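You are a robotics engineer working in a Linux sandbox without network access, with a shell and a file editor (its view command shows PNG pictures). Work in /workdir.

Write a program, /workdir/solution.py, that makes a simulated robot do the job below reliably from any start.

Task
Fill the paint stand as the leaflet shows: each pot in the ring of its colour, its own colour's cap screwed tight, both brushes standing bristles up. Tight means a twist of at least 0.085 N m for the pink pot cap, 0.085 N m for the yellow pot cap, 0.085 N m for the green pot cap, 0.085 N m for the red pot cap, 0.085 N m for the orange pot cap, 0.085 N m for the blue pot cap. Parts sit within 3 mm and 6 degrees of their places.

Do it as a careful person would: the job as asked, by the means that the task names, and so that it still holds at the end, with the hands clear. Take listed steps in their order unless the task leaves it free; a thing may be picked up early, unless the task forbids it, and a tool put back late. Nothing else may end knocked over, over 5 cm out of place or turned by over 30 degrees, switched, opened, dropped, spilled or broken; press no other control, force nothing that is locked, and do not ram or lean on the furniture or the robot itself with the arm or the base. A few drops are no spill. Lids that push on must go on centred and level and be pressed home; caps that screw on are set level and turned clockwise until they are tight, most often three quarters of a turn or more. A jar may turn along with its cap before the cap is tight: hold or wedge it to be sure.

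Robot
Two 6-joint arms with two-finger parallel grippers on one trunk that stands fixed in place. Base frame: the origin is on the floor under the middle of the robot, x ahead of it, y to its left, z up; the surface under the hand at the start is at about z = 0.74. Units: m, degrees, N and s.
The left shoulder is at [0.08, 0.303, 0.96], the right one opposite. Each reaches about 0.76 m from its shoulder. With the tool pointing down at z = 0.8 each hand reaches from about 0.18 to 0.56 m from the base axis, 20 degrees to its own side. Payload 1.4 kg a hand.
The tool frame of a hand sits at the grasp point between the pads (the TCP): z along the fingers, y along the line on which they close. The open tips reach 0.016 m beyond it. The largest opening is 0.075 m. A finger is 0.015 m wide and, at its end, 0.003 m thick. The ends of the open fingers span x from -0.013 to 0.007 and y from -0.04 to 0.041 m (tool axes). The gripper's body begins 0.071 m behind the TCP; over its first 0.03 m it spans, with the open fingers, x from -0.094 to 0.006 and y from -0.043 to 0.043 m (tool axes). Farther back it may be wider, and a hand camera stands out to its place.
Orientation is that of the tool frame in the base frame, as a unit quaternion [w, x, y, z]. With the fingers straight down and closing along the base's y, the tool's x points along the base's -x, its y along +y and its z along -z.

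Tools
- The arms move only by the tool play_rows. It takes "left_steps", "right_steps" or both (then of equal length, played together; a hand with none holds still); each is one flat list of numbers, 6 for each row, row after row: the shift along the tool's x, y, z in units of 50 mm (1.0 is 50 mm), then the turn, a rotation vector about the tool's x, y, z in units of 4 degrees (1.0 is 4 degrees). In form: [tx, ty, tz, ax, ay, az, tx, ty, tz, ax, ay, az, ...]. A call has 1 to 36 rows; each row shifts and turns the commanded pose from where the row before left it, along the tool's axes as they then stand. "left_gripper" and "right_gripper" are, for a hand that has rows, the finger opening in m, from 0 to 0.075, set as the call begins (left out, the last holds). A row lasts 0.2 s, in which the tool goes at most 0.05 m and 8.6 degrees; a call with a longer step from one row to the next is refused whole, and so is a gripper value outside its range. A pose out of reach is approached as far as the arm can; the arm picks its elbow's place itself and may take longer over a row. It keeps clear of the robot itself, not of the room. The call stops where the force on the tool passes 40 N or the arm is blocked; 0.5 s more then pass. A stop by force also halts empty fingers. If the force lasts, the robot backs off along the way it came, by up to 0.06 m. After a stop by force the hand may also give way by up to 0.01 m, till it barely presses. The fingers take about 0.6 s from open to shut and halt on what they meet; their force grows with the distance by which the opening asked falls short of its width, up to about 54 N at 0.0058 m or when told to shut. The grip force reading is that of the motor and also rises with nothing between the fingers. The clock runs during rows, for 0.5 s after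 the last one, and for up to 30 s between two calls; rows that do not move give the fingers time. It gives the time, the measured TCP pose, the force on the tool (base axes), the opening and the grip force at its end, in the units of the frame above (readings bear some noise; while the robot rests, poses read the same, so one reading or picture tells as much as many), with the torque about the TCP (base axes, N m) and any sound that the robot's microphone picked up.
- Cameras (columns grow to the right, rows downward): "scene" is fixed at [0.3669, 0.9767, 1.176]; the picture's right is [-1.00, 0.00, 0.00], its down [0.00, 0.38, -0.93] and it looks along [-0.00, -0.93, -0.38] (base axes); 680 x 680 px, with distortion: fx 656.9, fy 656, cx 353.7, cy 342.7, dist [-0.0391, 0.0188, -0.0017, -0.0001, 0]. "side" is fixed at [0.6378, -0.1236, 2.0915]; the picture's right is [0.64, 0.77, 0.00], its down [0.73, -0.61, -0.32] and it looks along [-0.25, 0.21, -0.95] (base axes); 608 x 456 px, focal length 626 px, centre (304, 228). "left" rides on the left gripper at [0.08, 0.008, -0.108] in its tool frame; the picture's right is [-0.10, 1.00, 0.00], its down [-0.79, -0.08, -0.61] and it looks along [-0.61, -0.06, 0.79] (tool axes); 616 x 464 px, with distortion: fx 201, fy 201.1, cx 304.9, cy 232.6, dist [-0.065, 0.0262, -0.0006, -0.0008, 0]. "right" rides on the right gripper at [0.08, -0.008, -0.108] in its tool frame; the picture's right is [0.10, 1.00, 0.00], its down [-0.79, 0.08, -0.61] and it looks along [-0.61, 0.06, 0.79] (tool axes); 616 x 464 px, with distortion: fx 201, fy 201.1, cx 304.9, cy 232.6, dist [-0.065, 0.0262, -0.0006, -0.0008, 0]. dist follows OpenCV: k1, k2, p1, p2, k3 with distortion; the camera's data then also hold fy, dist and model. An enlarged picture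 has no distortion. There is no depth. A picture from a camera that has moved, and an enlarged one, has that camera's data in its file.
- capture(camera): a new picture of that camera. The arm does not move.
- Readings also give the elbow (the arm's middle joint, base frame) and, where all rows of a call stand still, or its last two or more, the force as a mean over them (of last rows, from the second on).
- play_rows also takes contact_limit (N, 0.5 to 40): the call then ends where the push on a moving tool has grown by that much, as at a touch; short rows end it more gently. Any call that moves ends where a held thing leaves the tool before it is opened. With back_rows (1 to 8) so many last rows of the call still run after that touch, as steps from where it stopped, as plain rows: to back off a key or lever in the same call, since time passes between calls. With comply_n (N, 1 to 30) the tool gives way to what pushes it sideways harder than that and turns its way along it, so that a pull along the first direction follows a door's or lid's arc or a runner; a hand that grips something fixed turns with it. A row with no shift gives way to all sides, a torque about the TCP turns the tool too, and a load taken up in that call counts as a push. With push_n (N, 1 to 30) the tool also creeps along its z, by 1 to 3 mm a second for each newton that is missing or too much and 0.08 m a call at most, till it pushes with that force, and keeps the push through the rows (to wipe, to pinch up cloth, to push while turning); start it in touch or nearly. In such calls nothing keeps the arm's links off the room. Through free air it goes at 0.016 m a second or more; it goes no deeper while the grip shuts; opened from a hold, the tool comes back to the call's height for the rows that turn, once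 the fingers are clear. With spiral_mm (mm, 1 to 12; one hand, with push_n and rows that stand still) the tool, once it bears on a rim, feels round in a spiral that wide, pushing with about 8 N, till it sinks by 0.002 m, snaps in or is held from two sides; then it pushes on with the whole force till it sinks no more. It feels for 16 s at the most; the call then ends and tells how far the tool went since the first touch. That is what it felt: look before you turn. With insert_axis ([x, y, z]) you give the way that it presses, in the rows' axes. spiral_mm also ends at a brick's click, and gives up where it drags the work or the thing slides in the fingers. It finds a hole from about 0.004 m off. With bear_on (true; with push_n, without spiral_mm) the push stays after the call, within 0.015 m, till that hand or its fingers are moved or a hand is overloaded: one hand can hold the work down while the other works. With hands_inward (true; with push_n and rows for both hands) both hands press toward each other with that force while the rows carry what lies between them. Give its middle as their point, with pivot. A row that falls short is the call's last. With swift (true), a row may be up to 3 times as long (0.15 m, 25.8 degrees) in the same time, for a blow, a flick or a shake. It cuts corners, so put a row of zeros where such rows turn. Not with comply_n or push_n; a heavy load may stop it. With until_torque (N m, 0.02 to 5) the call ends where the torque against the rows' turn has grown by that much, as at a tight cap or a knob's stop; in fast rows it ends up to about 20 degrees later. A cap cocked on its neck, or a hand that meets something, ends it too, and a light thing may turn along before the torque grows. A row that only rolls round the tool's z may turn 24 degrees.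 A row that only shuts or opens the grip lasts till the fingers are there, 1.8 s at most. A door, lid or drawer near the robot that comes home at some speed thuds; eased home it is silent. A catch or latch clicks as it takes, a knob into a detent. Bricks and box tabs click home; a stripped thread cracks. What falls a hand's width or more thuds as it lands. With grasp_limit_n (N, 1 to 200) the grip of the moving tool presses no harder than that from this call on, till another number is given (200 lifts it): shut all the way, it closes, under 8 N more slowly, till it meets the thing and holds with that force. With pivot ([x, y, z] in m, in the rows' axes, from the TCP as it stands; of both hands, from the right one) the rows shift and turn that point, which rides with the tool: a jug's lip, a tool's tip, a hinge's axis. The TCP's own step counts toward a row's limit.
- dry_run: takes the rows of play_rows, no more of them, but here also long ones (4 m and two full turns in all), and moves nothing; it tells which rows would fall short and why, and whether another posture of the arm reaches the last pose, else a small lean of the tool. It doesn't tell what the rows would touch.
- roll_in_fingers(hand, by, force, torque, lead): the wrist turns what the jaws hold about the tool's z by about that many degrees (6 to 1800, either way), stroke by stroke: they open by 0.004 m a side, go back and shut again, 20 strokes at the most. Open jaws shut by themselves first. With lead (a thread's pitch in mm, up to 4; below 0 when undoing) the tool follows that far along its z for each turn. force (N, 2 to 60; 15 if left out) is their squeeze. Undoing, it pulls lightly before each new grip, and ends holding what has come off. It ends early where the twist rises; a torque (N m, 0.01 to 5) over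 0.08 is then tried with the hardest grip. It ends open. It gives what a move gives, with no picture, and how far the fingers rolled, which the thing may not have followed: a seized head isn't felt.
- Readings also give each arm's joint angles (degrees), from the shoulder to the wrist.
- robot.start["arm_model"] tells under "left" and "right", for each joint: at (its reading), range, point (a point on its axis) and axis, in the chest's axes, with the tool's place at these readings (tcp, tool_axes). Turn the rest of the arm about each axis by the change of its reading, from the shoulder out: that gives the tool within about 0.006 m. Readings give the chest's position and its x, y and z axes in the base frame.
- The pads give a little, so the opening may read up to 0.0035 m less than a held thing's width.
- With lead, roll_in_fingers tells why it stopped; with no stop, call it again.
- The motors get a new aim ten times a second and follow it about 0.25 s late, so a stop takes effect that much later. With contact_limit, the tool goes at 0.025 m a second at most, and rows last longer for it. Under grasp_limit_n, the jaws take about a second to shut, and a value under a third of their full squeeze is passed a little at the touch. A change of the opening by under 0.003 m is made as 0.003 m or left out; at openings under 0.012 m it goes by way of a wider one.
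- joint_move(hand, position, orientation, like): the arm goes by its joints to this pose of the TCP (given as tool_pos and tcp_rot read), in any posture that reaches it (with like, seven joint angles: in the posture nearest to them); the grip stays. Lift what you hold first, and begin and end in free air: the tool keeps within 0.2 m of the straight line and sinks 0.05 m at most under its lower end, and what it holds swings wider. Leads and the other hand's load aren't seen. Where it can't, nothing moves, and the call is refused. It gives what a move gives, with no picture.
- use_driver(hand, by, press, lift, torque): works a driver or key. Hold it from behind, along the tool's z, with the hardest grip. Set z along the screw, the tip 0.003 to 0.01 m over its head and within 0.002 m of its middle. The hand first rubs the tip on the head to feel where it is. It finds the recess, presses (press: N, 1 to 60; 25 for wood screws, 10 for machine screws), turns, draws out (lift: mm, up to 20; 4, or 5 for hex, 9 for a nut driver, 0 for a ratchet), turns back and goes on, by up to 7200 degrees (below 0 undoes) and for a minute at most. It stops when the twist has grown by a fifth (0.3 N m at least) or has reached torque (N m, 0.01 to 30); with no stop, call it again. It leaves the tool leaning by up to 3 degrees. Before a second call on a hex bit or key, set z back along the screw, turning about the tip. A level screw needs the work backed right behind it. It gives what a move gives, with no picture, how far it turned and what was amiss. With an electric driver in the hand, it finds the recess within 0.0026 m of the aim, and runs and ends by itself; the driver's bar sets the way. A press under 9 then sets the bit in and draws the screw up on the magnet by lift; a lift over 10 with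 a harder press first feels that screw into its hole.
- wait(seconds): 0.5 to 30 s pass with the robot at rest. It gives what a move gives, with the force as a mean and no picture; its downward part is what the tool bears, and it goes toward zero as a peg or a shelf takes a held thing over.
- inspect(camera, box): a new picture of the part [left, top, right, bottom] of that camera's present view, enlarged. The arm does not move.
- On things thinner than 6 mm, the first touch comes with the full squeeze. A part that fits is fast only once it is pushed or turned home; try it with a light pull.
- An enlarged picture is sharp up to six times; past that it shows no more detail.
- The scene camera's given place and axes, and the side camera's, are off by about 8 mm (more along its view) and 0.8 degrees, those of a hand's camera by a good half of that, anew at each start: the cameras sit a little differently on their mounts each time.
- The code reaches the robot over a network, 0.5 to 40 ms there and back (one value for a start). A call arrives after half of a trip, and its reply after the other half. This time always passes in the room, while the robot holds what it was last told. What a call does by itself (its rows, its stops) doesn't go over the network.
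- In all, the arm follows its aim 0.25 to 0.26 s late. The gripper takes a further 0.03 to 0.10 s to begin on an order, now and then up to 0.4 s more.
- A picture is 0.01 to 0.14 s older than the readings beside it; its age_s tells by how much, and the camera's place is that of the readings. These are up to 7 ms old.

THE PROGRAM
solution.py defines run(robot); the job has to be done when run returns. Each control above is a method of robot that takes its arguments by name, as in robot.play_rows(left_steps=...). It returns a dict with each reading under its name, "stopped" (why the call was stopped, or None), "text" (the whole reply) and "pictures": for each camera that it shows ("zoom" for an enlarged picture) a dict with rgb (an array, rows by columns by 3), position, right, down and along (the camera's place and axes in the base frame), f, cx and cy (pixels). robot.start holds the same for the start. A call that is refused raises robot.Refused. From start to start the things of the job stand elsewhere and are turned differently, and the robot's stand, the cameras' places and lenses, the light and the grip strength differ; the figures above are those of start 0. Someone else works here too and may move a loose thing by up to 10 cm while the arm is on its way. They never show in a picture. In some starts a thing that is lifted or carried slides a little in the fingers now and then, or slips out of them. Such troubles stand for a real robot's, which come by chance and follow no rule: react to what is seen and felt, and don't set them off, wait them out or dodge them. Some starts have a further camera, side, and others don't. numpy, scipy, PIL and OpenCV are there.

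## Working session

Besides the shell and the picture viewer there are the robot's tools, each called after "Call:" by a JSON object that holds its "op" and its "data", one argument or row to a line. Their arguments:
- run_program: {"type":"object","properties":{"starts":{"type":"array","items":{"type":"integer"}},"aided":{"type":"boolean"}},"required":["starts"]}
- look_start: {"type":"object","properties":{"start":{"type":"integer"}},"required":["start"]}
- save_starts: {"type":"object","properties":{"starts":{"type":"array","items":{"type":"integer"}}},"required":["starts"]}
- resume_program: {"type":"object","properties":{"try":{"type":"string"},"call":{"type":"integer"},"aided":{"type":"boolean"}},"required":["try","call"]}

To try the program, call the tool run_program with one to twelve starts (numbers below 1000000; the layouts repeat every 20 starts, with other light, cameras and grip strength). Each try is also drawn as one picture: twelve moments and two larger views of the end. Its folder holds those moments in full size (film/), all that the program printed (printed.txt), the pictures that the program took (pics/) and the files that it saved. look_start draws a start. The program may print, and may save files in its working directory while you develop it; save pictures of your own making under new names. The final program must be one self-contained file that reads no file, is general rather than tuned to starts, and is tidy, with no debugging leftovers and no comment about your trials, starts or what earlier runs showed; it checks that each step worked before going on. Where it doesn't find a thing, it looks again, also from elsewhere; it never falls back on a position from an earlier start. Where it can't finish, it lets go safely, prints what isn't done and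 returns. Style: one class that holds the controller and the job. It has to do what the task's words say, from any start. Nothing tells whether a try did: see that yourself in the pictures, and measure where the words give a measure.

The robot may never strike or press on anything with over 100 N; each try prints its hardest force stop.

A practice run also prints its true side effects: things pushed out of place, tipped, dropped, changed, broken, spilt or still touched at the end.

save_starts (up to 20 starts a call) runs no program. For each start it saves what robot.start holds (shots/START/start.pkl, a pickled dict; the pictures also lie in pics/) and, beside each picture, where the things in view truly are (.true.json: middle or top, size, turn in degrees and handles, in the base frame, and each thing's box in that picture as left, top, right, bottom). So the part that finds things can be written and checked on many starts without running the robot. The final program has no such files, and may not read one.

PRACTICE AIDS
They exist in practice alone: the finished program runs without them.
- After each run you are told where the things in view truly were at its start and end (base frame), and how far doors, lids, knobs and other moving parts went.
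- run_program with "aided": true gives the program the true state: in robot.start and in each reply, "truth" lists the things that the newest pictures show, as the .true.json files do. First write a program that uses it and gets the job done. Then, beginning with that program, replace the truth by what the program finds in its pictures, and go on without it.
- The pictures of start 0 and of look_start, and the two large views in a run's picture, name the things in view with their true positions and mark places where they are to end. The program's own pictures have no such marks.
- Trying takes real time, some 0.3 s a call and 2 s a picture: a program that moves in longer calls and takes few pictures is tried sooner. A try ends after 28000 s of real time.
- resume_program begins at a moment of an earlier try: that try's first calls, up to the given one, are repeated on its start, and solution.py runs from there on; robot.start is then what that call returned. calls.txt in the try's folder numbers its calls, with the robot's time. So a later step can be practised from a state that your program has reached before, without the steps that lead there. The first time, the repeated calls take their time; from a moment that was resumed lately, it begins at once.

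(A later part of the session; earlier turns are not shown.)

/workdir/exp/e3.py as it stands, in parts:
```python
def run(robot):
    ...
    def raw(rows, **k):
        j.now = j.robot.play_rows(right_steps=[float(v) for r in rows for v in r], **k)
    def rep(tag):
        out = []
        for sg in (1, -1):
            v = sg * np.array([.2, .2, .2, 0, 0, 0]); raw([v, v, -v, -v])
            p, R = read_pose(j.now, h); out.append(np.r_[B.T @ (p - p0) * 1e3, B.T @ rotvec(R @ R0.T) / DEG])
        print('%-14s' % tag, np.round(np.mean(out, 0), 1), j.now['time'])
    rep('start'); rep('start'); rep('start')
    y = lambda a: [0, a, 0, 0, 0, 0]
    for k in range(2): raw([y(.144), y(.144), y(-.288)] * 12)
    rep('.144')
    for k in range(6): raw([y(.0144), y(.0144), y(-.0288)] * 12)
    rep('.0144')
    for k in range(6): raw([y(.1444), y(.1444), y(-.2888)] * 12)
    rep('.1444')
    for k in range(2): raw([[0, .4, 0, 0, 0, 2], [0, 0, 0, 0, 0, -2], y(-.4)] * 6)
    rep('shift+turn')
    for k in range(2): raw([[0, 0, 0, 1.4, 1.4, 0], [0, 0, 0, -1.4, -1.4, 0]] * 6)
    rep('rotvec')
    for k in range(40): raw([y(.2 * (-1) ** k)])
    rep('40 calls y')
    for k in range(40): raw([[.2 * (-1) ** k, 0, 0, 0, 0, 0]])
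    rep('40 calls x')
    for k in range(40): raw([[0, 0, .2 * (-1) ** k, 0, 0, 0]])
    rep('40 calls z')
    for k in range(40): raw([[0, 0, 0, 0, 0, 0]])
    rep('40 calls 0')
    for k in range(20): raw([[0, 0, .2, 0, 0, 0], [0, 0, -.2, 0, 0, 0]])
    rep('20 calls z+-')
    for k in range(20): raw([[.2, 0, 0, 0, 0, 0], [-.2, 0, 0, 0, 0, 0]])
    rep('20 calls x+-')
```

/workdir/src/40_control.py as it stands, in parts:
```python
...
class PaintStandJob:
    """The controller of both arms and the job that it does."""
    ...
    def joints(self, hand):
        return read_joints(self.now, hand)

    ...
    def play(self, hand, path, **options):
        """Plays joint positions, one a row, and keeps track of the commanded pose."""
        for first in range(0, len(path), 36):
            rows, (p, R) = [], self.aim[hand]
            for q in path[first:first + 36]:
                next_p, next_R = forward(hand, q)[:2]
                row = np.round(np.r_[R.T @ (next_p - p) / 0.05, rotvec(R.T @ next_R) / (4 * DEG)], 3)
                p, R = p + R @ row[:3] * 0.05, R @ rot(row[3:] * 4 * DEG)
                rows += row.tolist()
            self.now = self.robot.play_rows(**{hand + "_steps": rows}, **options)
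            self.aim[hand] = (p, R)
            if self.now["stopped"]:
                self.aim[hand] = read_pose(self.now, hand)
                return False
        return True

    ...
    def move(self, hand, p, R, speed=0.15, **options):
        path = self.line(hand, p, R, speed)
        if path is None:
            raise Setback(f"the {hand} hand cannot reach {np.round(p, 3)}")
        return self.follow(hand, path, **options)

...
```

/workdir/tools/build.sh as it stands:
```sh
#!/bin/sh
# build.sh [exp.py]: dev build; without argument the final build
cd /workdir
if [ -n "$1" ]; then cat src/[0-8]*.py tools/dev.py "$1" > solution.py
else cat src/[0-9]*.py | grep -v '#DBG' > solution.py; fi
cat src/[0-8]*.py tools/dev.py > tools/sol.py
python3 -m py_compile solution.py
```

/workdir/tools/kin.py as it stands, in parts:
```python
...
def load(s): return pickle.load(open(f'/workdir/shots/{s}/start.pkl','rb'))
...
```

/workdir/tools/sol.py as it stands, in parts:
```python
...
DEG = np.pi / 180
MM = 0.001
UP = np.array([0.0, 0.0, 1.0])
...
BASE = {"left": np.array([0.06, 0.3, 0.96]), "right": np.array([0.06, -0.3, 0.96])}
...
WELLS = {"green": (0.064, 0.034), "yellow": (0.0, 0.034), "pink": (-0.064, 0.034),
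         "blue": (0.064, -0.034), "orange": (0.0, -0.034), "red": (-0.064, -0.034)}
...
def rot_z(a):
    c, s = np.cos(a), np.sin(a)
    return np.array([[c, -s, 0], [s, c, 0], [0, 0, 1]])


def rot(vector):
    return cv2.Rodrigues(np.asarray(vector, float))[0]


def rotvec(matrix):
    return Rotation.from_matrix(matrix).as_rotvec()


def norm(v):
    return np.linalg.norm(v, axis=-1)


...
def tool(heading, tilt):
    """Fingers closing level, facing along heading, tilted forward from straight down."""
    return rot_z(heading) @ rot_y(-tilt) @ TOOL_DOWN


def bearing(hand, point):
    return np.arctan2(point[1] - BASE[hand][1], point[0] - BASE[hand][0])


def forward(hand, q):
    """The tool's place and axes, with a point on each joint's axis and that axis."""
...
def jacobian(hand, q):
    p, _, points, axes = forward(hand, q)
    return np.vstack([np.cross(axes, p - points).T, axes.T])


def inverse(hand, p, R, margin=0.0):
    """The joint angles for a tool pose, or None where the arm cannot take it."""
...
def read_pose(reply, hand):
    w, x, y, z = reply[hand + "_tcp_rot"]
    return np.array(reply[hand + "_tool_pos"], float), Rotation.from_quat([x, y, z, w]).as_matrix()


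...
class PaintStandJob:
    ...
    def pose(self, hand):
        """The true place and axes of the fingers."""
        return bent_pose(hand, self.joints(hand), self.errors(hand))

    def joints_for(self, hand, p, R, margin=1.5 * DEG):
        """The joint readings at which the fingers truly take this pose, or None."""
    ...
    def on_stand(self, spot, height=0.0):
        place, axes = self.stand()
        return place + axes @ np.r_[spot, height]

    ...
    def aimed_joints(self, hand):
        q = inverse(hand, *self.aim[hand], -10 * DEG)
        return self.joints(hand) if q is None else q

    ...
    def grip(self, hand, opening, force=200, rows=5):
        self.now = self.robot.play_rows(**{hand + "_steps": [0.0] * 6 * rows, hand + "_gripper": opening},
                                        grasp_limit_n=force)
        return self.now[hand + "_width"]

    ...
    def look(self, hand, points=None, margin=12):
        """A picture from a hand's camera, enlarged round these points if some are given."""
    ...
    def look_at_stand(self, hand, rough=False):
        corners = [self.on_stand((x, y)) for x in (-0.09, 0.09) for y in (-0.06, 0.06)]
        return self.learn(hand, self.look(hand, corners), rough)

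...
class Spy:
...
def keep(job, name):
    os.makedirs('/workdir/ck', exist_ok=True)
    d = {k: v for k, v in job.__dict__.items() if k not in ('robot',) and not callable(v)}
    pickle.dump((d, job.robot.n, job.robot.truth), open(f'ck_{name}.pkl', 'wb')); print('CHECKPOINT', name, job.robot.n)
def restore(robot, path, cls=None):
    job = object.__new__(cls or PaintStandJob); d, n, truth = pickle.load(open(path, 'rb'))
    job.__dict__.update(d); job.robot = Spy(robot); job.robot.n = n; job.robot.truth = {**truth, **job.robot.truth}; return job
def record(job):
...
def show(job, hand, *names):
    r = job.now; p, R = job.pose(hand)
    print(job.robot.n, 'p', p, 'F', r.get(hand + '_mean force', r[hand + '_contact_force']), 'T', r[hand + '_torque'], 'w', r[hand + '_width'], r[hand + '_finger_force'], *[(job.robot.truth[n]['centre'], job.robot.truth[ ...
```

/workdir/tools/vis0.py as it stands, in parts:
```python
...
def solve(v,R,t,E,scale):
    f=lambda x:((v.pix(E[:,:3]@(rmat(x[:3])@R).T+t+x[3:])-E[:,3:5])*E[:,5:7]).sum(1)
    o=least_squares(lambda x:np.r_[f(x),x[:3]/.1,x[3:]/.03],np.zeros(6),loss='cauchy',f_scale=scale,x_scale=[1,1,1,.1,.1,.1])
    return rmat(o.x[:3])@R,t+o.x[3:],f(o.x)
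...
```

Call:
{"op": "run_program", "data": {
  "starts": [0],
  "aided": true
}}

```text
start 0: the program ran to its end; ended at 321 s after 247 calls; force stops 0; side effects: none; picture: runs/011_start0/film.png
truly, at the start (base frame, m): paint stand middle [0.387, 0.136, 0.757], turned 97.0 degrees; pink paint pot middle [0.472, 0.471, 0.763], turned -38.0 degrees; yellow paint pot middle [0.312, 0.465, 0.763], turned -138.0 degrees; green paint pot middle [0.373, 0.372, 0.763], turned 10.0 degrees; red paint pot middle [0.476, 0.381, 0.763], turned -13.0 degrees; orange paint pot middle [0.316, 0.375, 0.763], turned -113.0 degrees; blue paint pot middle [0.413, 0.476, 0.763], turned -74.0 degrees; chubby brush middle [0.356, -0.199, 0.762], turned -92.0 degrees; chubby brush middle [0.355, -0.245, 0.762], turned -92.0 degrees; pink pot cap middle [0.294, -0.148, 0.751], turned -132.0 degrees; yellow pot cap middle [0.446, -0.153, 0.751], turned -52.0 degrees; green pot cap middle [0.356, -0.096, 0.751], turned -112.0 degrees; red pot cap middle [0.28, -0.094, 0.751], turned -152.0 degrees; orange pot cap middle [0.37, -0.15, 0.751], turned -92.0 degrees; blue pot cap middle [0.432, -0.098, 0.751], turned -72.0 degrees; cap tray middle [0.361, -0.164, 0.75], turned -92.0 degrees
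truly, at the end (base frame, m): paint stand middle [0.387, 0.136, 0.757], turned 97.0 degrees; pink paint pot middle [0.472, 0.471, 0.763], turned -38.0 degrees; yellow paint pot middle [0.312, 0.465, 0.763], turned -138.0 degrees; green paint pot middle [0.373, 0.372, 0.763], turned 10.0 degrees; red paint pot middle [0.476, 0.381, 0.763], turned -13.0 degrees; orange paint pot middle [0.316, 0.375, 0.763], turned -113.0 degrees; blue paint pot middle [0.413, 0.476, 0.763], turned -74.0 degrees; chubby brush middle [0.356, -0.199, 0.762], turned -92.0 degrees; chubby brush middle [0.355, -0.245, 0.762], turned -92.0 degrees; pink pot cap middle [0.294, -0.148, 0.751], turned -132.0 degrees; yellow pot cap middle [0.446, -0.153, 0.751], turned -52.0 degrees; green pot cap middle [0.356, -0.096, 0.751], turned -112.0 degrees; red pot cap middle [0.28, -0.094, 0.751], turned -152.0 degrees; orange pot cap middle [0.37, -0.15, 0.751], turned -92.0 degrees; blue pot cap middle [0.432, -0.098, 0.751], turned -72.0 degrees; cap tray middle [0.361, -0.164, 0.75], turned -92.0 degrees
start          [ 0.7 -1.8 -4.2  0.3  0.3  0.3] 5.4
start          [ 0.5 -1.2 -7.6  0.3  0.5  0.3] 8.1
start          [ 1.8 -2.1 -7.6  0.2  0.6  0.2] 10.7
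.144           [ 0.7 -2.3 -6.8  0.3  0.7  0.3] 28.9
.0144          [ 2.4 -0.7 -7.4  0.2  0.5  0.3] 78.1
.1444          [ 1.6 -2.  -6.9  0.2  0.5  0.2] 127.2
shift+turn     [ 1.6 -0.4 -7.9  0.4  0.7  0.3] 138.2
rotvec         [ 2.  -1.6 -7.1  0.2  0.5  0.2] 146.9
40 calls y     [ 0.8 -1.  -9.   0.2  0.7  0.2] 179.4
40 calls x     [ 1.  -1.5 -6.2  0.2  0.4  0.1] 212.0
40 calls z     [ 1.3 -1.4 -6.7  0.2  0.5  0.1] 244.6
40 calls 0     [ 1.4 -1.3 -7.9  0.2  0.6  0.2] 277.1
20 calls z+-   [ 0.5 -2.5 -7.6  0.2  0.5  0.1] 298.8
20 calls x+-   [ 1.5 -1.6 -3.7  0.1  0.2  0.1] 320.5
```

```bash
cd /workdir; python3 - <<'EOF'
s=open('exp/e3.py').read()
s=s[:s.index("    rep('start')")]+'''    rep('start'); rep('start')
    s = np.array([1, -1, 1, -1, 1, 1]) * DEG
    def rows(path):
        out = []; p, R = p0, R0
        for q in path:
            a, A = forward(h, q)[:2]; out.append(np.r_[R.T @ (a - p) / .05, rotvec(R.T @ A) / (4 * DEG)]); p, R = a, A
        return np.array(out)
    amp = 1.5
    r = rows([q0 - s * amp / 2, q0 - s * amp] + [q0 - s * amp * (1 - (i + 1) / 8) for i in range(8)]); print(r[[0, 1, 2, 9]])
    for k in range(12): raw(r)
    rep('slow 12 calls')
    for k in range(4): raw(np.vstack([r] * 3))
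    rep('slow 4 calls')
    z = np.zeros((1, 6))
    for k in range(12): raw(np.vstack([r[:2], z, z, r[2:], z]))
    rep('slow zeros')
    t = r * [1, 1, 1, 0, 0, 0]; t[0] -= t.sum(0)
    for k in range(12): raw(t)
    rep('shift only')
    t = r * [0, 0, 0, 1, 1, 1]
    for k in range(12): raw(t)
    rep('turn only')
    t = np.array([[0, -.1, 0, 0, 0, 0]] + [[0, .0125, 0, 0, 0, 0]] * 8)
    for k in range(24): raw(t)
    rep('.0125')
    t = np.array([[0, -.1232, 0, 0, 0, 0]] + [[0, .0154, 0, 0, 0, 0]] * 8)
    for k in range(24): raw(t)
    rep('.0154')
    for k in range(12): raw([[0, .0008, 0, 0, 0, 0]] * 36)
    rep('.0008 (17mm)')
    for k in range(4): raw([[0, -.0016, 0, 0, 0, 0]] * 36)
    rep('-.0016 (11.5mm)')
'''
open('exp/e3.py','w').write(s)
EOF
tools/build.sh exp/e3.py
```

```text
(no output)
```

Call:
{"op": "run_program", "data": {
  "starts": [0],
  "aided": true
}}

```text
start 0: the program ran to its end; ended at 425 s after 139 calls; force stops 0; side effects: none; picture: runs/012_start0/film.png
truly, at the start (base frame, m): paint stand middle [0.387, 0.136, 0.757], turned 97.0 degrees; pink paint pot middle [0.472, 0.471, 0.763], turned -38.0 degrees; yellow paint pot middle [0.312, 0.465, 0.763], turned -138.0 degrees; green paint pot middle [0.373, 0.372, 0.763], turned 10.0 degrees; red paint pot middle [0.476, 0.381, 0.763], turned -13.0 degrees; orange paint pot middle [0.316, 0.375, 0.763], turned -113.0 degrees; blue paint pot middle [0.413, 0.476, 0.763], turned -74.0 degrees; chubby brush middle [0.356, -0.199, 0.762], turned -92.0 degrees; chubby brush middle [0.355, -0.245, 0.762], turned -92.0 degrees; pink pot cap middle [0.294, -0.148, 0.751], turned -132.0 degrees; yellow pot cap middle [0.446, -0.153, 0.751], turned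 -52.0 degrees; green pot cap middle [0.356, -0.096, 0.751], turned -112.0 degrees; red pot cap middle [0.28, -0.094, 0.751], turned -152.0 degrees; orange pot cap middle [0.37, -0.15, 0.751], turned -92.0 degrees; blue pot cap middle [0.432, -0.098, 0.751], turned -72.0 degrees; cap tray middle [0.361, -0.164, 0.75], turned -92.0 degrees
truly, at the end (base frame, m): paint stand middle [0.387, 0.136, 0.757], turned 97.0 degrees; pink paint pot middle [0.472, 0.471, 0.763], turned -38.0 degrees; yellow paint pot middle [0.312, 0.465, 0.763], turned -138.0 degrees; green paint pot middle [0.373, 0.372, 0.763], turned 10.0 degrees; red paint pot middle [0.476, 0.381, 0.763], turned -13.0 degrees; orange paint pot middle [0.316, 0.375, 0.763], turned -113.0 degrees; blue paint pot middle [0.413, 0.476, 0.763], turned -74.0 degrees; chubby brush middle [0.356, -0.199, 0.762], turned -92.0 degrees; chubby brush middle [0.355, -0.245, 0.762], turned -92.0 degrees; pink pot cap middle [0.294, -0.148, 0.751], turned -132.0 degrees; yellow pot cap middle [0.446, -0.153, 0.751], turned -52.0 degrees; green pot cap middle [0.356, -0.096, 0.751], turned -112.0 degrees; red pot cap middle [0.28, -0.094, 0.751], turned -152.0 degrees; orange pot cap middle [0.37, -0.15, 0.751], turned -92.0 degrees; blue pot cap middle [0.432, -0.098, 0.751], turned -72.0 degrees; cap tray middle [0.361, -0.164, 0.75], turned -92.0 degrees
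start          [ 0.7 -1.8 -4.2  0.3  0.3  0.3] 5.4
start          [ 0.5 -1.2 -7.6  0.3  0.5  0.3] 8.1
[[ 0.0373 -0.1643  0.0502  0.2656  0.1881  0.3573]
 [ 0.0354 -0.1639  0.052   0.2658  0.1869  0.3558]
 [-0.0079  0.0409 -0.0137 -0.0665 -0.0466 -0.0888]
 [-0.0088  0.0411 -0.013  -0.0664 -0.0471 -0.0895]]
slow 12 calls  [-0.7  0.8 -6.1  0.4  0.4  0.8] 41.5
slow 4 calls   [-4.8  1.9 -3.9  0.8 -0.1  1.1] 70.3
slow zeros     [-8.2  2.8 -1.9  1.  -0.3  1.5] 110.8
shift only     [-12.3   1.9  -2.7   1.   -0.4   1.6] 144.1
turn only      [-11.7   4.   -2.2   1.4  -0.5   2.3] 177.4
.0125          [-11.5  -1.2  -3.8   1.4  -0.3   2.3] 236.6
.0154          [-11.9   3.3  -2.8   1.4  -0.4   2.3] 295.6
.0008 (17mm)   [-10.9   3.2  -2.3   1.3  -0.5   2.3] 391.2
-.0016 (11.5mm) [-11.5 -10.1  -3.4   1.4  -0.3   2.3] 424.9
```

```bash
cd /workdir; python3 - <<'EOF'
s=open('src/40_control.py').read()
old='''                row = np.round(np.r_[R.T @ (next_p - p) / 0.05, rotvec(R.T @ next_R) / (4 * DEG)], 3)
                p, R = p + R @ row[:3] * 0.05, R @ rot(row[3:] * 4 * DEG)
                rows += row.tolist()
'''
new='''                shift, turn = np.round(R.T @ (next_p - p), 4), np.round(rotvec(R.T @ next_R) / DEG, 2)
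                p, R = p + R @ shift, R @ rot(turn * DEG)
                rows += np.r_[shift / 0.05, turn / 4].tolist()
'''
assert old in s
open('src/40_control.py','w').write(s.replace(old,new))
EOF
cat > exp/e3.py <<'EOF'
def run(robot):
    j = PaintStandJob(Spy(robot)); out = {}; rng = np.random.default_rng(0)
    for h, P, head, tilt in (('right', [.5, -.05, .85], 30, 25), ('left', [.42, .12, .85], -10, 0), ('right', [.6, .06, .86], 55, 40)):
        R0 = tool(head * DEG, tilt * DEG); p0 = np.array(P); q0 = inverse(h, p0, R0); B = rot_z(q0[0])
        j.move(h, p0, R0)
        def go(path, p):
            j.play(h, path); r = j.now; q = j.joints(h)
            return np.r_[(path[-1] - q) / DEG, B.T @ (forward(h, q)[0] - p) * 1e3]
        s = np.array([1, -1, 1, -1, 1, 1]) * DEG
        iq = lambda p: inverse(h, p, R0)
        T = B[:, 1]; RD = B[:, 0]
        ways = {
          'down': lambda p: [iq(p + UP * z) for z in (.015, .03, .03, .02, .012, .006, .002, 0, 0)],
          'downfast': lambda p: [iq(p + UP * z) for z in (.015, .03, .03, 0, 0)],
          'diag': lambda p: [iq(p + (UP + .5 * T) * z) for z in (.015, .03, .03, .02, .012, .006, .002, 0, 0)],
          'dith': lambda p: [iq(p) + s * A * (-1) ** i for i, A in enumerate(np.arange(1.2, 0, -.1))] + [iq(p)],
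          'dithdown': lambda p: [iq(p + UP * .008) + s * A * (-1) ** i for i, A in enumerate(np.arange(1.0, 0, -.125))] + [iq(p + UP * z) for z in (.006, .004, .002, 0, 0)],
          'spiral': lambda p: [iq(p + UP * .016 * (1 - i / 12) + .005 * (1 - i / 12) * (T * np.cos(i * np.pi / 2) + RD * np.sin(i * np.pi / 2))) for i in range(13)] + [iq(p)],
        }
        for name, way in ways.items():
            res = []
            for k in range(8):
                p = p0 + B @ rng.uniform(-.002, .002, 3); res.append(go(way(p), p))
            res = np.array(res); print(h, tilt, '%-9s' % name, np.round(res[:, :6].mean(0), 2), np.round(res[:, :6].std(0), 2), np.round(res[:, 6:].mean(0), 1), np.round(res[:, 6:].std(0), 1))
        j.move(h, np.array([.3, 1.3 * BASE[h][1], .96]), tool(0, 0))
EOF
tools/build.sh exp/e3.py
```

```text
(no output)
```

Call:
{"op": "run_program", "data": {
  "starts": [0],
  "aided": true
}}

```text
start 0: the program crashed; ended at 266 s after 100 calls; force stops 0; side effects: none; picture: runs/013_start0/film.png
truly, at the start (base frame, m): paint stand middle [0.387, 0.136, 0.757], turned 97.0 degrees; pink paint pot middle [0.472, 0.471, 0.763], turned -38.0 degrees; yellow paint pot middle [0.312, 0.465, 0.763], turned -138.0 degrees; green paint pot middle [0.373, 0.372, 0.763], turned 10.0 degrees; red paint pot middle [0.476, 0.381, 0.763], turned -13.0 degrees; orange paint pot middle [0.316, 0.375, 0.763], turned -113.0 degrees; blue paint pot middle [0.413, 0.476, 0.763], turned -74.0 degrees; chubby brush middle [0.356, -0.199, 0.762], turned -92.0 degrees; chubby brush middle [0.355, -0.245, 0.762], turned -92.0 degrees; pink pot cap middle [0.294, -0.148, 0.751], turned -132.0 degrees; yellow pot cap middle [0.446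, -0.153, 0.751], turned -52.0 degrees; green pot cap middle [0.356, -0.096, 0.751], turned -112.0 degrees; red pot cap middle [0.28, -0.094, 0.751], turned -152.0 degrees; orange pot cap middle [0.37, -0.15, 0.751], turned -92.0 degrees; blue pot cap middle [0.432, -0.098, 0.751], turned -72.0 degrees; cap tray middle [0.361, -0.164, 0.75], turned -92.0 degrees
truly, at the end (base frame, m): paint stand middle [0.387, 0.136, 0.757], turned 97.0 degrees; pink paint pot middle [0.472, 0.471, 0.763], turned -38.0 degrees; yellow paint pot middle [0.312, 0.465, 0.763], turned -138.0 degrees; green paint pot middle [0.373, 0.372, 0.763], turned 10.0 degrees; red paint pot middle [0.476, 0.381, 0.763], turned -13.0 degrees; orange paint pot middle [0.316, 0.375, 0.763], turned -113.0 degrees; blue paint pot middle [0.413, 0.476, 0.763], turned -74.0 degrees; chubby brush middle [0.356, -0.199, 0.762], turned -92.0 degrees; chubby brush middle [0.355, -0.245, 0.762], turned -92.0 degrees; pink pot cap middle [0.294, -0.148, 0.751], turned -132.0 degrees; yellow pot cap middle [0.446, -0.153, 0.751], turned -52.0 degrees; green pot cap middle [0.356, -0.096, 0.751], turned -112.0 degrees; red pot cap middle [0.28, -0.094, 0.751], turned -152.0 degrees; orange pot cap middle [0.37, -0.15, 0.751], turned -92.0 degrees; blue pot cap middle [0.432, -0.098, 0.751], turned -72.0 degrees; pot tray middle [0.394, 0.423, 0.747], turned -88.0 degrees
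right 25 down      [-0.02  0.6   0.4  -0.45  0.17  0.15] [0.06 0.18 0.2  0.14 0.05 0.09] [ 1.3 -0.2  6.7] [0.4 0.5 1.3]
right 25 downfast  [-0.    0.72  0.49 -0.34  0.18  0.18] [0.09 0.2  0.43 0.2  0.04 0.09] [ 2.5 -0.4  8.4] [1.5 0.8 2.4]
right 25 diag      [-0.24  0.34  0.53 -0.52  0.41  0.41] [0.04 0.18 0.15 0.13 0.03 0.05] [1.3 1.2 5.2] [0.7 0.3 1.8]
right 25 dith      [ 0.01 -0.07 -0.08  0.08 -0.    0.  ] [0.03 0.13 0.17 0.16 0.11 0.05] [-0.2 -0.1 -0.9] [0.6 0.4 0.9]
right 25 dithdown  [ 0.01  0.38  0.27 -0.32  0.05  0.08] [0.06 0.26 0.28 0.26 0.07 0.08] [ 0.8 -0.2  4.3] [0.6 0.4 2.3]
right 25 spiral    [-0.07  0.6   0.22 -0.28  0.19  0.07] [0.03 0.14 0.11 0.09 0.06 0.03] [1.1 0.1 6. ] [0.6 0.4 1.6]
left 0 down      [ 0.05  0.65  0.24 -0.11  0.19 -0.02] [0.07 0.17 0.21 0.14 0.01 0.13] [ 2.  -0.9  5.3] [0.5 0.6 1.1]
left 0 downfast  [ 0.12  0.87 -0.12  0.25  0.19 -0.03] [0.08 0.1  0.18 0.09 0.01 0.12] [ 2.  -1.4  5.3] [0.9 0.6 1.1]
left 0 diag      [-0.14  0.73  0.07 -0.04  0.14  0.29] [0.05 0.13 0.18 0.12 0.04 0.05] [1.6 0.8 5.2] [0.5 0.4 1.2]
left 0 dith      [ 0.09 -0.08 -0.12  0.    0.09 -0.1 ] [0.04 0.13 0.32 0.24 0.07 0.07] [-0.8 -1.  -0.9] [0.9 0.3 0.9]
left 0 dithdown  [ 0.04  0.28  0.45 -0.33  0.03  0.01] [0.04 0.22 0.2  0.19 0.05 0.09] [ 1.5 -0.3  3.7] [0.4 0.5 1. ]
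left 0 spiral    [ 0.06  0.29  0.41 -0.33  0.01  0.03] [0.06 0.13 0.13 0.07 0.01 0.05] [ 1.3 -0.4  3.7] [0.5 0.4 0.9]
Traceback (most recent call last):
  File "solution.py", line 598, in run
    R0 = tool(head * DEG, tilt * DEG); p0 = np.array(P); q0 = inverse(h, p0, R0); B = rot_z(q0[0])
                                                                                            ~~^^^
TypeError: 'NoneType' object is not subscriptable
```

```bash
cd /workdir; cat > exp/e3.py <<'EOF'
def run(robot):
    j = PaintStandJob(Spy(robot)); rng = np.random.default_rng(0); h = 'right'; out = []
    R0 = tool(30 * DEG, 25 * DEG); p0 = np.array([.53, -.04, .80])
    j.move(h, p0 + UP * .08, R0); j.grip(h, 0, 30); j.move(h, p0, R0)
    for z in np.arange(.775, .70, -.004):
        j.move(h, p0 * [1, 1, 0] + UP * z, R0, .03, rest=2); show(j, h)
        if j.pose(h)[0][2] > z + .008: break
    qc = j.joints(h)
    for d in [(0,1,1,.5,0), (0,2,2,1,0), (0,3,3,1,0), (0,3,3,2,0), (0,3,3,3,0), (0,4,3,3,0), (0,5,3,3,0), (0,5,4,3,0), (0,5,5,3,0), (0,5,5,1,0), (1,5,5,2,0), (1,5,5,2,2), (-1,5,5,2,-2), (0,6,5,3,0), (0,7,5,4,0), (0,4,3,2,0), (0,2,2,1,0), (0,1,1,.5,0)]:
        t = qc + np.r_[d, 0] * DEG; a = j.aimed_joints(h)
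        ok = j.play(h, [a + (t - a) * s for s in (.33, .66, 1, 1, 1, 1)]); r = j.now; q = j.joints(h)
        W = np.r_[r.get(h + '_mean force', r[h + '_contact_force']), r[h + '_torque']]
        print(np.round((t - q) / DEG, 2), np.round(-jacobian(h, q).T @ W, 2), np.round(rot_z(q[0]).T @ W[:3], 1), np.round(rot_z(q[0]).T @ W[3:], 2), np.round(rot_z(q[0]).T @ (forward(h, q)[0] - forward(h, qc)[0]) * 1e3, 1))
        if not ok: break
    print(j.now['text'])
    j.move(h, p0, R0)
EOF
tools/build.sh exp/e3.py
```

```text
(no output)
```

Call:
{"op": "run_program", "data": {
  "starts": [0],
  "aided": true
}}

```text
start 0: the program ran to its end; ended at 52 s after 30 calls; force stops 0; side effects: none; picture: runs/014_start0/film.png
truly, at the start (base frame, m): paint stand middle [0.387, 0.136, 0.757], turned 97.0 degrees; pink paint pot middle [0.472, 0.471, 0.763], turned -38.0 degrees; yellow paint pot middle [0.312, 0.465, 0.763], turned -138.0 degrees; green paint pot middle [0.373, 0.372, 0.763], turned 10.0 degrees; red paint pot middle [0.476, 0.381, 0.763], turned -13.0 degrees; orange paint pot middle [0.316, 0.375, 0.763], turned -113.0 degrees; blue paint pot middle [0.413, 0.476, 0.763], turned -74.0 degrees; chubby brush middle [0.356, -0.199, 0.762], turned -92.0 degrees; chubby brush middle [0.355, -0.245, 0.762], turned -92.0 degrees; pink pot cap middle [0.294, -0.148, 0.751], turned -132.0 degrees; yellow pot cap middle [0.446, -0.153, 0.751], turned -52.0 degrees; green pot cap middle [0.356, -0.096, 0.751], turned -112.0 degrees; red pot cap middle [0.28, -0.094, 0.751], turned -152.0 degrees; orange pot cap middle [0.37, -0.15, 0.751], turned -92.0 degrees; blue pot cap middle [0.432, -0.098, 0.751], turned -72.0 degrees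; cap tray middle [0.361, -0.164, 0.75], turned -92.0 degrees
truly, at the end (base frame, m): paint stand middle [0.387, 0.136, 0.757], turned 97.0 degrees; pink paint pot middle [0.472, 0.471, 0.763], turned -38.0 degrees; yellow paint pot middle [0.312, 0.465, 0.763], turned -138.0 degrees; green paint pot middle [0.373, 0.372, 0.763], turned 10.0 degrees; red paint pot middle [0.476, 0.381, 0.763], turned -13.0 degrees; orange paint pot middle [0.316, 0.375, 0.763], turned -113.0 degrees; blue paint pot middle [0.413, 0.476, 0.763], turned -74.0 degrees; chubby brush middle [0.356, -0.199, 0.762], turned -92.0 degrees; chubby brush middle [0.355, -0.245, 0.762], turned -92.0 degrees; pink pot cap middle [0.294, -0.148, 0.751], turned -132.0 degrees; yellow pot cap middle [0.446, -0.153, 0.751], turned -52.0 degrees; green pot cap middle [0.356, -0.096, 0.751], turned -112.0 degrees; red pot cap middle [0.28, -0.094, 0.751], turned -152.0 degrees; orange pot cap middle [0.37, -0.15, 0.751], turned -92.0 degrees; blue pot cap middle [0.432, -0.098, 0.751], turned -72.0 degrees; cap tray middle [0.361, -0.164, 0.75], turned -92.0 degrees
02  0.03] [ 0.02  6.71  4.58  1.52  0.01 -0.02] [ 3.6 -0.1 11.7] [-0.02  0.05  0.01] [-1.6  1.3 -1.6]
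[-0.13  4.83  2.89  2.89  0.01  0.  ] [ 0.11  6.29  2.62 -0.1   0.05 -0.03] [-4.1 -0.2 13.7] [-0.03 -0.05  0.01] [-1.7  1.2 -2.2]
[-0.1   5.2   3.03  3.73  0.01 -0.01] [ 0.04  7.09  3.62  0.5  -0.02  0.03] [-1.6 -0.  14.4] [ 0.02 -0.   -0.02] [-2.1  0.9 -2.4]
[-0.12  5.42  3.44  4.31 -0.07 -0.  ] [-0.    7.02  3.67  0.55 -0.01 -0.02] [-1.2 -0.  14.2] [-0.    0.06  0.02] [-2.4  1.3 -2.7]
[-0.08  5.7   2.8   3.1  -0.06  0.01] [-0.2   8.2   4.33  0.74 -0.03  0.01] [-1.3  0.4 16.4] [-0.05 -0.01 -0.01] [-2.   1.  -2.6]
[0.46 5.68 2.91 3.86 0.51 0.01] [ 0.94  7.54  3.89  0.55  0.27 -0.06] [-1.5 -1.8 15.4] [0.04 0.07 0.  ] [-2.4  3.6 -2.5]
[ 0.46  5.65  2.99  3.77  2.32 -0.09] [ 0.82  7.57  3.69  0.4   0.34 -0.04] [-2.7 -1.4 15.7] [-0.08 -0.04 -0.06] [-2.3  4.1 -2.4]
[-1.07  5.62  2.98  3.78 -1.26 -0.01] [-1.3   7.47  3.82  0.56 -0.31  0.09] [-1.8  2.5 15.2] [-0.08 -0.01 -0.02] [-2.5 -1.5 -2.7]
[-0.22  6.55  3.06  4.72  0.42  0.1 ] [-0.24  8.6   4.54  0.73 -0.02 -0.03] [-1.3  0.4 17.3] [-0.06  0.06  0.02] [-2.5  0.9 -3. ]
[-0.18  7.31  3.53  5.12  0.3   0.03] [-0.07  9.7   5.04  0.78  0.01  0.01] [-1.9  0.2 19.6] [-0.03 -0.04 -0.02] [-3.1  0.8 -3.5]
[-0.13  4.34  1.92  2.89  0.29  0.02] [-0.36  4.91  1.69 -0.38 -0.1   0.06] [-4.9  0.7 11.3] [-0.01 -0.08 -0.03] [-1.5  0.4 -1.4]
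[-0.14  2.41  1.    1.9   0.2   0.02] [-0.06  3.32  2.13  0.62 -0.01  0.02] [1.2 0.1 6. ] [-0.01  0.03 -0.02] [-0.8  0.8 -0.4]
[-0.11  1.3   0.37  1.06  0.2   0.02] [-0.15  0.78 -0.17 -0.46 -0.04  0.05] [-2.7  0.3  2.5] [ 0.   -0.04 -0.04] [-0.4  0.5  0.1]
time: 50.9
left_tool_pos: [0.2991, 0.3426, 1.02]
left_tcp_rot: [-0.001, 0.004, 1.0, 0.003]
left_contact_force: [1.0, -0.4, -0.1]
left_mean force: [0.38, -0.19, 0.16]
left_torque: [0.04, -0.01, 0.01]
left_width: 0.0749
left_finger_force: 0.0
left_joint angles: [-8.3, 3.7, 0.0, 91.7, 84.7, 90.3, -8.8]
left_elbow: [0.097, 0.3048, 1.223]
right_tool_pos: [0.5298, -0.0394, 0.7579]
right_tcp_rot: [0.211, -0.253, 0.943, 0.056]
right_contact_force: [-2.8, -0.8, 2.7]
right_mean force: [-2.57, -1.03, 2.51]
right_torque: [0.02, -0.03, -0.04]
right_width: 0.0
right_finger_force: 31.4
right_joint angles: [29.0, 58.4, 0.0, 69.8, 26.7, 89.7, -1.0]
right_elbow: [0.274, -0.1811, 1.0978]
right joints allow a turn about the tool's z of: [120.0, -120.0]
chest position: [-0.0001, -0.0001, 0.9601]
chest axes: [[1.0, 0.0, 0.0], [0.0, 1.0, 0.0], [0.0, 0.0, 1.0]]
```

```bash
cd /workdir
cat > exp/h.py <<'EOF'
K = np.array([80, 80, 80, 10, 10, 10.])
PAD = np.array([-.001, 0, .011])
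def zoom(j, cam, P, size):
    c = j.scene[cam]; X = np.array(P) - c['position']; u = c['f'] * np.array([X @ c['right'], X @ c['down']]) / (X @ c['along']) + [c['cx'], c['cy']]
    return j.robot.inspect(camera=cam, box=[int(v) for v in (*(u - size), *(u + size))])
def dither(j, h, q):
    s = np.array([1, -1, 1, -1, 1, 1]) * DEG
    j.play(h, [q + s * A * (-1) ** i for i, A in enumerate(np.arange(1.2, 0, -.1))] + [q])
def jac_at(h, q, held):
    p, R, pts, ax = forward(h, q); return np.vstack([np.cross(ax, p + R @ held - pts).T, ax.T])
def pressed(h, q, held, F):
    return q + jac_at(h, q, held)[:3].T @ F / K
def wrench(j, h, held):
    q = j.joints(h); return np.linalg.solve(jac_at(h, q, held).T, K * (j.aimed_joints(h) - q))
def ramp(j, h, qs, n=3, rest=1):
    path = []; a = j.aimed_joints(h)
    for q in qs:
        m = max(n, int(np.abs(q - a).max() / DEG / 2.5) + 1) if q is qs[0] else 1
        path += [a + (q - a) * (i + 1) / m for i in range(m)]; a = q
    return j.play(h, path + [a] * rest)
def st(j, h, held, tag, *names):
    p, R = j.pose(h); W = wrench(j, h, held); T = j.robot.truth
    print(j.robot.n, tag, np.round((p + R @ held - j.ref) * 1e3, 1), 'F', np.round(W[:3], 1), 'T', np.round(W[3:], 3), 'Tread', j.now[h + '_torque'][2], 'w', j.now[h + '_width'], *[(np.round((T[n]['centre'] - j.ref) * 1e3).astype(int).tolist(), T[n]['yaw'], T[n]['tilt']) for n in names])
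EOF
cat > exp/e4a.py <<'EOF'
def run(robot):
    j = restore(robot, '/workdir/ck/s0_pots.pkl'); record(j); T = j.robot.truth
    j.scene = pickle.load(open('/workdir/shots/0/start.pkl', 'rb'))['pictures']
    h = 'right'; n = 'green pot cap'; pot = 'green paint pot'; c = np.array(T[n]['centre']); tilt = 28 * DEG; R = tool(30 * DEG, tilt); j.tag = n
    dither(j, h, j.aimed_joints(h)); print((j.aimed_joints(h) - j.joints(h)) / DEG); j.aim[h] = read_pose(j.now, h)
    g = c + [0, 0, .004] - R @ PAD
    j.move(h, g + [0, 0, .08], R); j.grip(h, .05); j.look(h, [c], 40); j.move(h, g + [0, 0, .03], R, .05)
    j.move(h, g, R, .03); j.look(h, [c], 40); show(j, h, n); j.grip(h, 0, 30, 8); show(j, h, n)
    j.move(h, g + [0, 0, .1], R, .05); j.look(h, [j.pose(h)[0] - [0, 0, .01]], 40); show(j, h, n)
    w = j.on_stand(WELLS['green']); b = bearing(h, w); R = tool(b + 35 * DEG, tilt)
    j.move(h, w + [0, 0, .07] - R @ PAD, R); j.look_at_stand(h)
    hs = []
    for k in range(6):
        j.move(h, w + [0, 0, .055] + np.random.default_rng(k).uniform(-.003, .003, 3) - R @ PAD, R); p, Rn = j.pose(h); hs.append(Rn.T @ (T[n]['centre'] - p))
    held = j.held = np.mean(hs, 0); print('held', held, np.std(hs, 0))
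    j.ref = np.array(T[pot]['centre']) + [0, 0, .018]; print(j.ref, j.on_stand(WELLS['green']))
    keep(j, 'near')
    at = lambda d, R=R: j.joints_for(h, j.ref + np.array(d) * MM - R @ held, R)
    for off in ((0, 0), (0, 0), (1, 0), (2, 0), (3, 0), (0, 1), (0, 2), (0, 3), (-1, 0), (-2, 0), (0, -1), (0, -2)):
        fix = np.zeros(3)
        for k in range(5):
            j.play(h, [at([*off, z] + fix) for z in (14, 24, 24, 16, 10, 6, 4, 4)]); p, Rn = j.pose(h); e = (p + Rn @ held - j.ref) / MM - [*off, 0]
            if norm(e[:2]) < .5: break
            fix[:2] -= .7 * e[:2]
        st(j, h, held, f'hover{off} {k}', n, pot)
        q = at([*off, 2] + fix * .5); ramp(j, h, [pressed(h, q, held, [0, 0, -3])], 5); st(j, h, held, '   press3', n, pot)
        ramp(j, h, [pressed(h, q, held, [0, 0, -6])], 3); st(j, h, held, '   press6', n, pot)
        ramp(j, h, [at([*off, 20])], 3)
EOF
cat exp/h.py exp/e4a.py > exp/e4.py; tools/build.sh exp/e4.py
```

```text
(no output)
```

Call:
{"op": "resume_program", "data": {
  "try": "005_start0",
  "call": 149,
  "aided": true
}}

```text
start 0: the program ran to its end; ended at 370 s after 108 calls; force stops 0; side effects: pot cap green is still touched; picture: runs/015_start0/film.png
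truly, at the start (base frame, m): paint stand middle [0.387, 0.136, 0.757], turned 97.0 degrees; pink paint pot middle [0.472, 0.471, 0.763], turned -38.0 degrees; yellow paint pot middle [0.312, 0.465, 0.763], turned -138.0 degrees; green paint pot middle [0.373, 0.372, 0.763], turned 10.0 degrees; red paint pot middle [0.476, 0.381, 0.763], turned -13.0 degrees; orange paint pot middle [0.316, 0.375, 0.763], turned -113.0 degrees; blue paint pot middle [0.413, 0.476, 0.763], turned -74.0 degrees; chubby brush middle [0.356, -0.199, 0.762], turned -92.0 degrees; chubby brush middle [0.355, -0.245, 0.762], turned -92.0 degrees; pink pot cap middle [0.294, -0.148, 0.751], turned -132.0 degrees; yellow pot cap middle [0.446, -0.153, 0.751], turned -52.0 degrees; green pot cap middle [0.356, -0.096, 0.751], turned -112.0 degrees; red pot cap middle [0.28, -0.094, 0.751], turned -152.0 degrees; orange pot cap middle [0.37, -0.15, 0.751], turned -92.0 degrees; blue pot cap middle [0.432, -0.098, 0.751], turned -72.0 degrees; cap tray middle [0.361, -0.164, 0.75], turned -92.0 degrees
truly, at the end (base frame, m): paint stand middle [0.387, 0.136, 0.757], turned 97.0 degrees; pink paint pot middle [0.472, 0.471, 0.763], turned -38.0 degrees; yellow paint pot middle [0.354, 0.131, 0.779], turned -150.0 degrees; green paint pot middle [0.346, 0.196, 0.779], turned -20.0 degrees; red paint pot middle [0.476, 0.381, 0.763], turned -13.0 degrees; orange paint pot middle [0.316, 0.375, 0.763], turned -113.0 degrees; blue paint pot middle [0.413, 0.204, 0.779], turned -103.0 degrees; chubby brush middle [0.356, -0.199, 0.762], turned -92.0 degrees; chubby brush middle [0.355, -0.245, 0.762], turned -92.0 degrees; pink pot cap middle [0.294, -0.148, 0.751], turned -132.0 degrees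; yellow pot cap middle [0.446, -0.153, 0.751], turned -52.0 degrees; green pot cap middle [0.343, 0.191, 0.809], turned -47.0 degrees; red pot cap middle [0.28, -0.094, 0.751], turned -152.0 degrees; orange pot cap middle [0.37, -0.15, 0.751], turned -92.0 degrees; blue pot cap middle [0.432, -0.098, 0.751], turned -72.0 degrees; pot tray middle [0.394, 0.423, 0.747], turned -88.0 degrees
ead 0.02 w 0.0311 ([1, 1, 6], -47.0, 0) ([0, 0, -18], -19.0, 0)
218    press3 [0.8 0.7 4.5] F [-10.9 -14.4  -6.6] T [ 4.162 -2.588 -1.019] Tread 0.0 w 0.0311 ([1, 1, 6], -47.0, 0) ([0, 0, -18], -19.0, 0)
219    press6 [0.6 0.2 4. ] F [ 6.6 10.4 -5. ] T [-2.661  1.6    0.568] Tread -0.01 w 0.0311 ([1, 1, 6], -47.0, 0) ([0, 0, -18], -19.0, 0)
224 hover(0, 3) 3 [0.1 2.9 9.2] F [ 1.3  3.4 -0.8] T [-0.712  0.353  0.07 ] Tread 0.02 w 0.0311 ([1, 2, 10], -47.0, 0) ([1, 0, -18], -20.0, 0)
225    press3 [-0.1  0.5  4.8] F [-0.5  0.3 -4.2] T [ 0.179 -0.112 -0.088] Tread -0.04 w 0.0315 ([0, 1, 6], -47.0, 0) ([1, 1, -18], -20.0, 1)
226    press6 [-1.1  0.8  4.1] F [ 5.9  8.9 -5.4] T [-2.221  1.414  0.489] Tread 0.07 w 0.0315 ([1, 1, 6], -47.0, 0) ([1, 1, -18], -20.0, 1)
232 hover(-1, 0) 4 [-1.4 -0.3  5.8] F [-11.5 -15.5  -3.3] T [ 4.362 -2.669 -1.049] Tread 0.04 w 0.0315 ([0, -1, 6], -47.0, 0) ([1, 1, -18], -20.0, 0)
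233    press3 [-0.8 -1.6  4.7] F [ 4.1  6.6 -2.8] T [-1.621  1.019  0.346] Tread 0.02 w 0.0315 ([0, -1, 6], -47.0, 1) ([1, 1, -18], -20.0, 0)
234    press6 [-1.7 -1.6  3.9] F [ 4.   6.  -5.7] T [-1.474  0.987  0.345] Tread 0.04 w 0.0315 ([0, -1, 6], -47.0, 1) ([1, 1, -18], -20.0, 0)
239 hover(-2, 0) 3 [-1.8 -0.2  5.9] F [-0.5  1.  -0.4] T [-0.148 -0.029 -0.052] Tread 0.05 w 0.0315 ([-1, -1, 6], -47.0, 1) ([1, 1, -18], -20.0, 0)
240    press3 [-1.1 -1.3  4.5] F [-3.5 -4.  -4.7] T [ 1.301 -0.798 -0.334] Tread 0.0 w 0.0315 ([-1, -1, 6], -47.0, 0) ([1, 1, -18], -20.0, 0)
241    press6 [-1.3 -1.5  3.9] F [11.9 18.1 -3.6] T [-4.807  2.898  1.055] Tread 0.04 w 0.0315 ([0, -1, 6], -47.0, 1) ([1, 1, -18], -20.0, 0)
246 hover(0, -1) 3 [ 0.2 -1.4  7.6] F [-5.4 -7.1 -2.4] T [ 2.099 -1.258 -0.467] Tread 0.03 w 0.0315 ([0, -1, 8], -47.0, 0) ([1, 1, -18], -20.0, 0)
247    press3 [ 0.6 -2.1  4.6] F [ 2.7  4.4 -3.1] T [-1.058  0.653  0.252] Tread -0.05 w 0.0315 ([0, -1, 6], -47.0, 0) ([1, 1, -18], -20.0, 0)
248    press6 [-0.1 -2.3  3.8] F [-3.4 -4.6 -7.6] T [ 1.419 -0.814 -0.306] Tread -0.02 w 0.0315 ([0, -1, 6], -47.0, 0) ([1, 1, -18], -20.0, 0)
254 hover(0, -2) 4 [ 0.4 -2.6  5.7] F [-2.  -1.7 -0.9] T [ 0.59  -0.448 -0.192] Tread -0.04 w 0.0315 ([0, -2, 6], -47.0, 0) ([1, 1, -18], -20.0, 0)
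255    press3 [ 0.5 -3.1  4.7] F [ 0.8  2.  -3.7] T [-0.357  0.213  0.047] Tread 0.03 w 0.0315 ([0, -2, 6], -47.0, 0) ([1, 1, -18], -20.0, 0)
256    press6 [ 0.2 -3.3  3.9] F [-5.1 -6.6 -8. ] T [ 1.976 -1.213 -0.482] Tread 0.01 w 0.0315 ([0, -2, 6], -47.0, 0) ([1, 1, -18], -20.0, 0)
```

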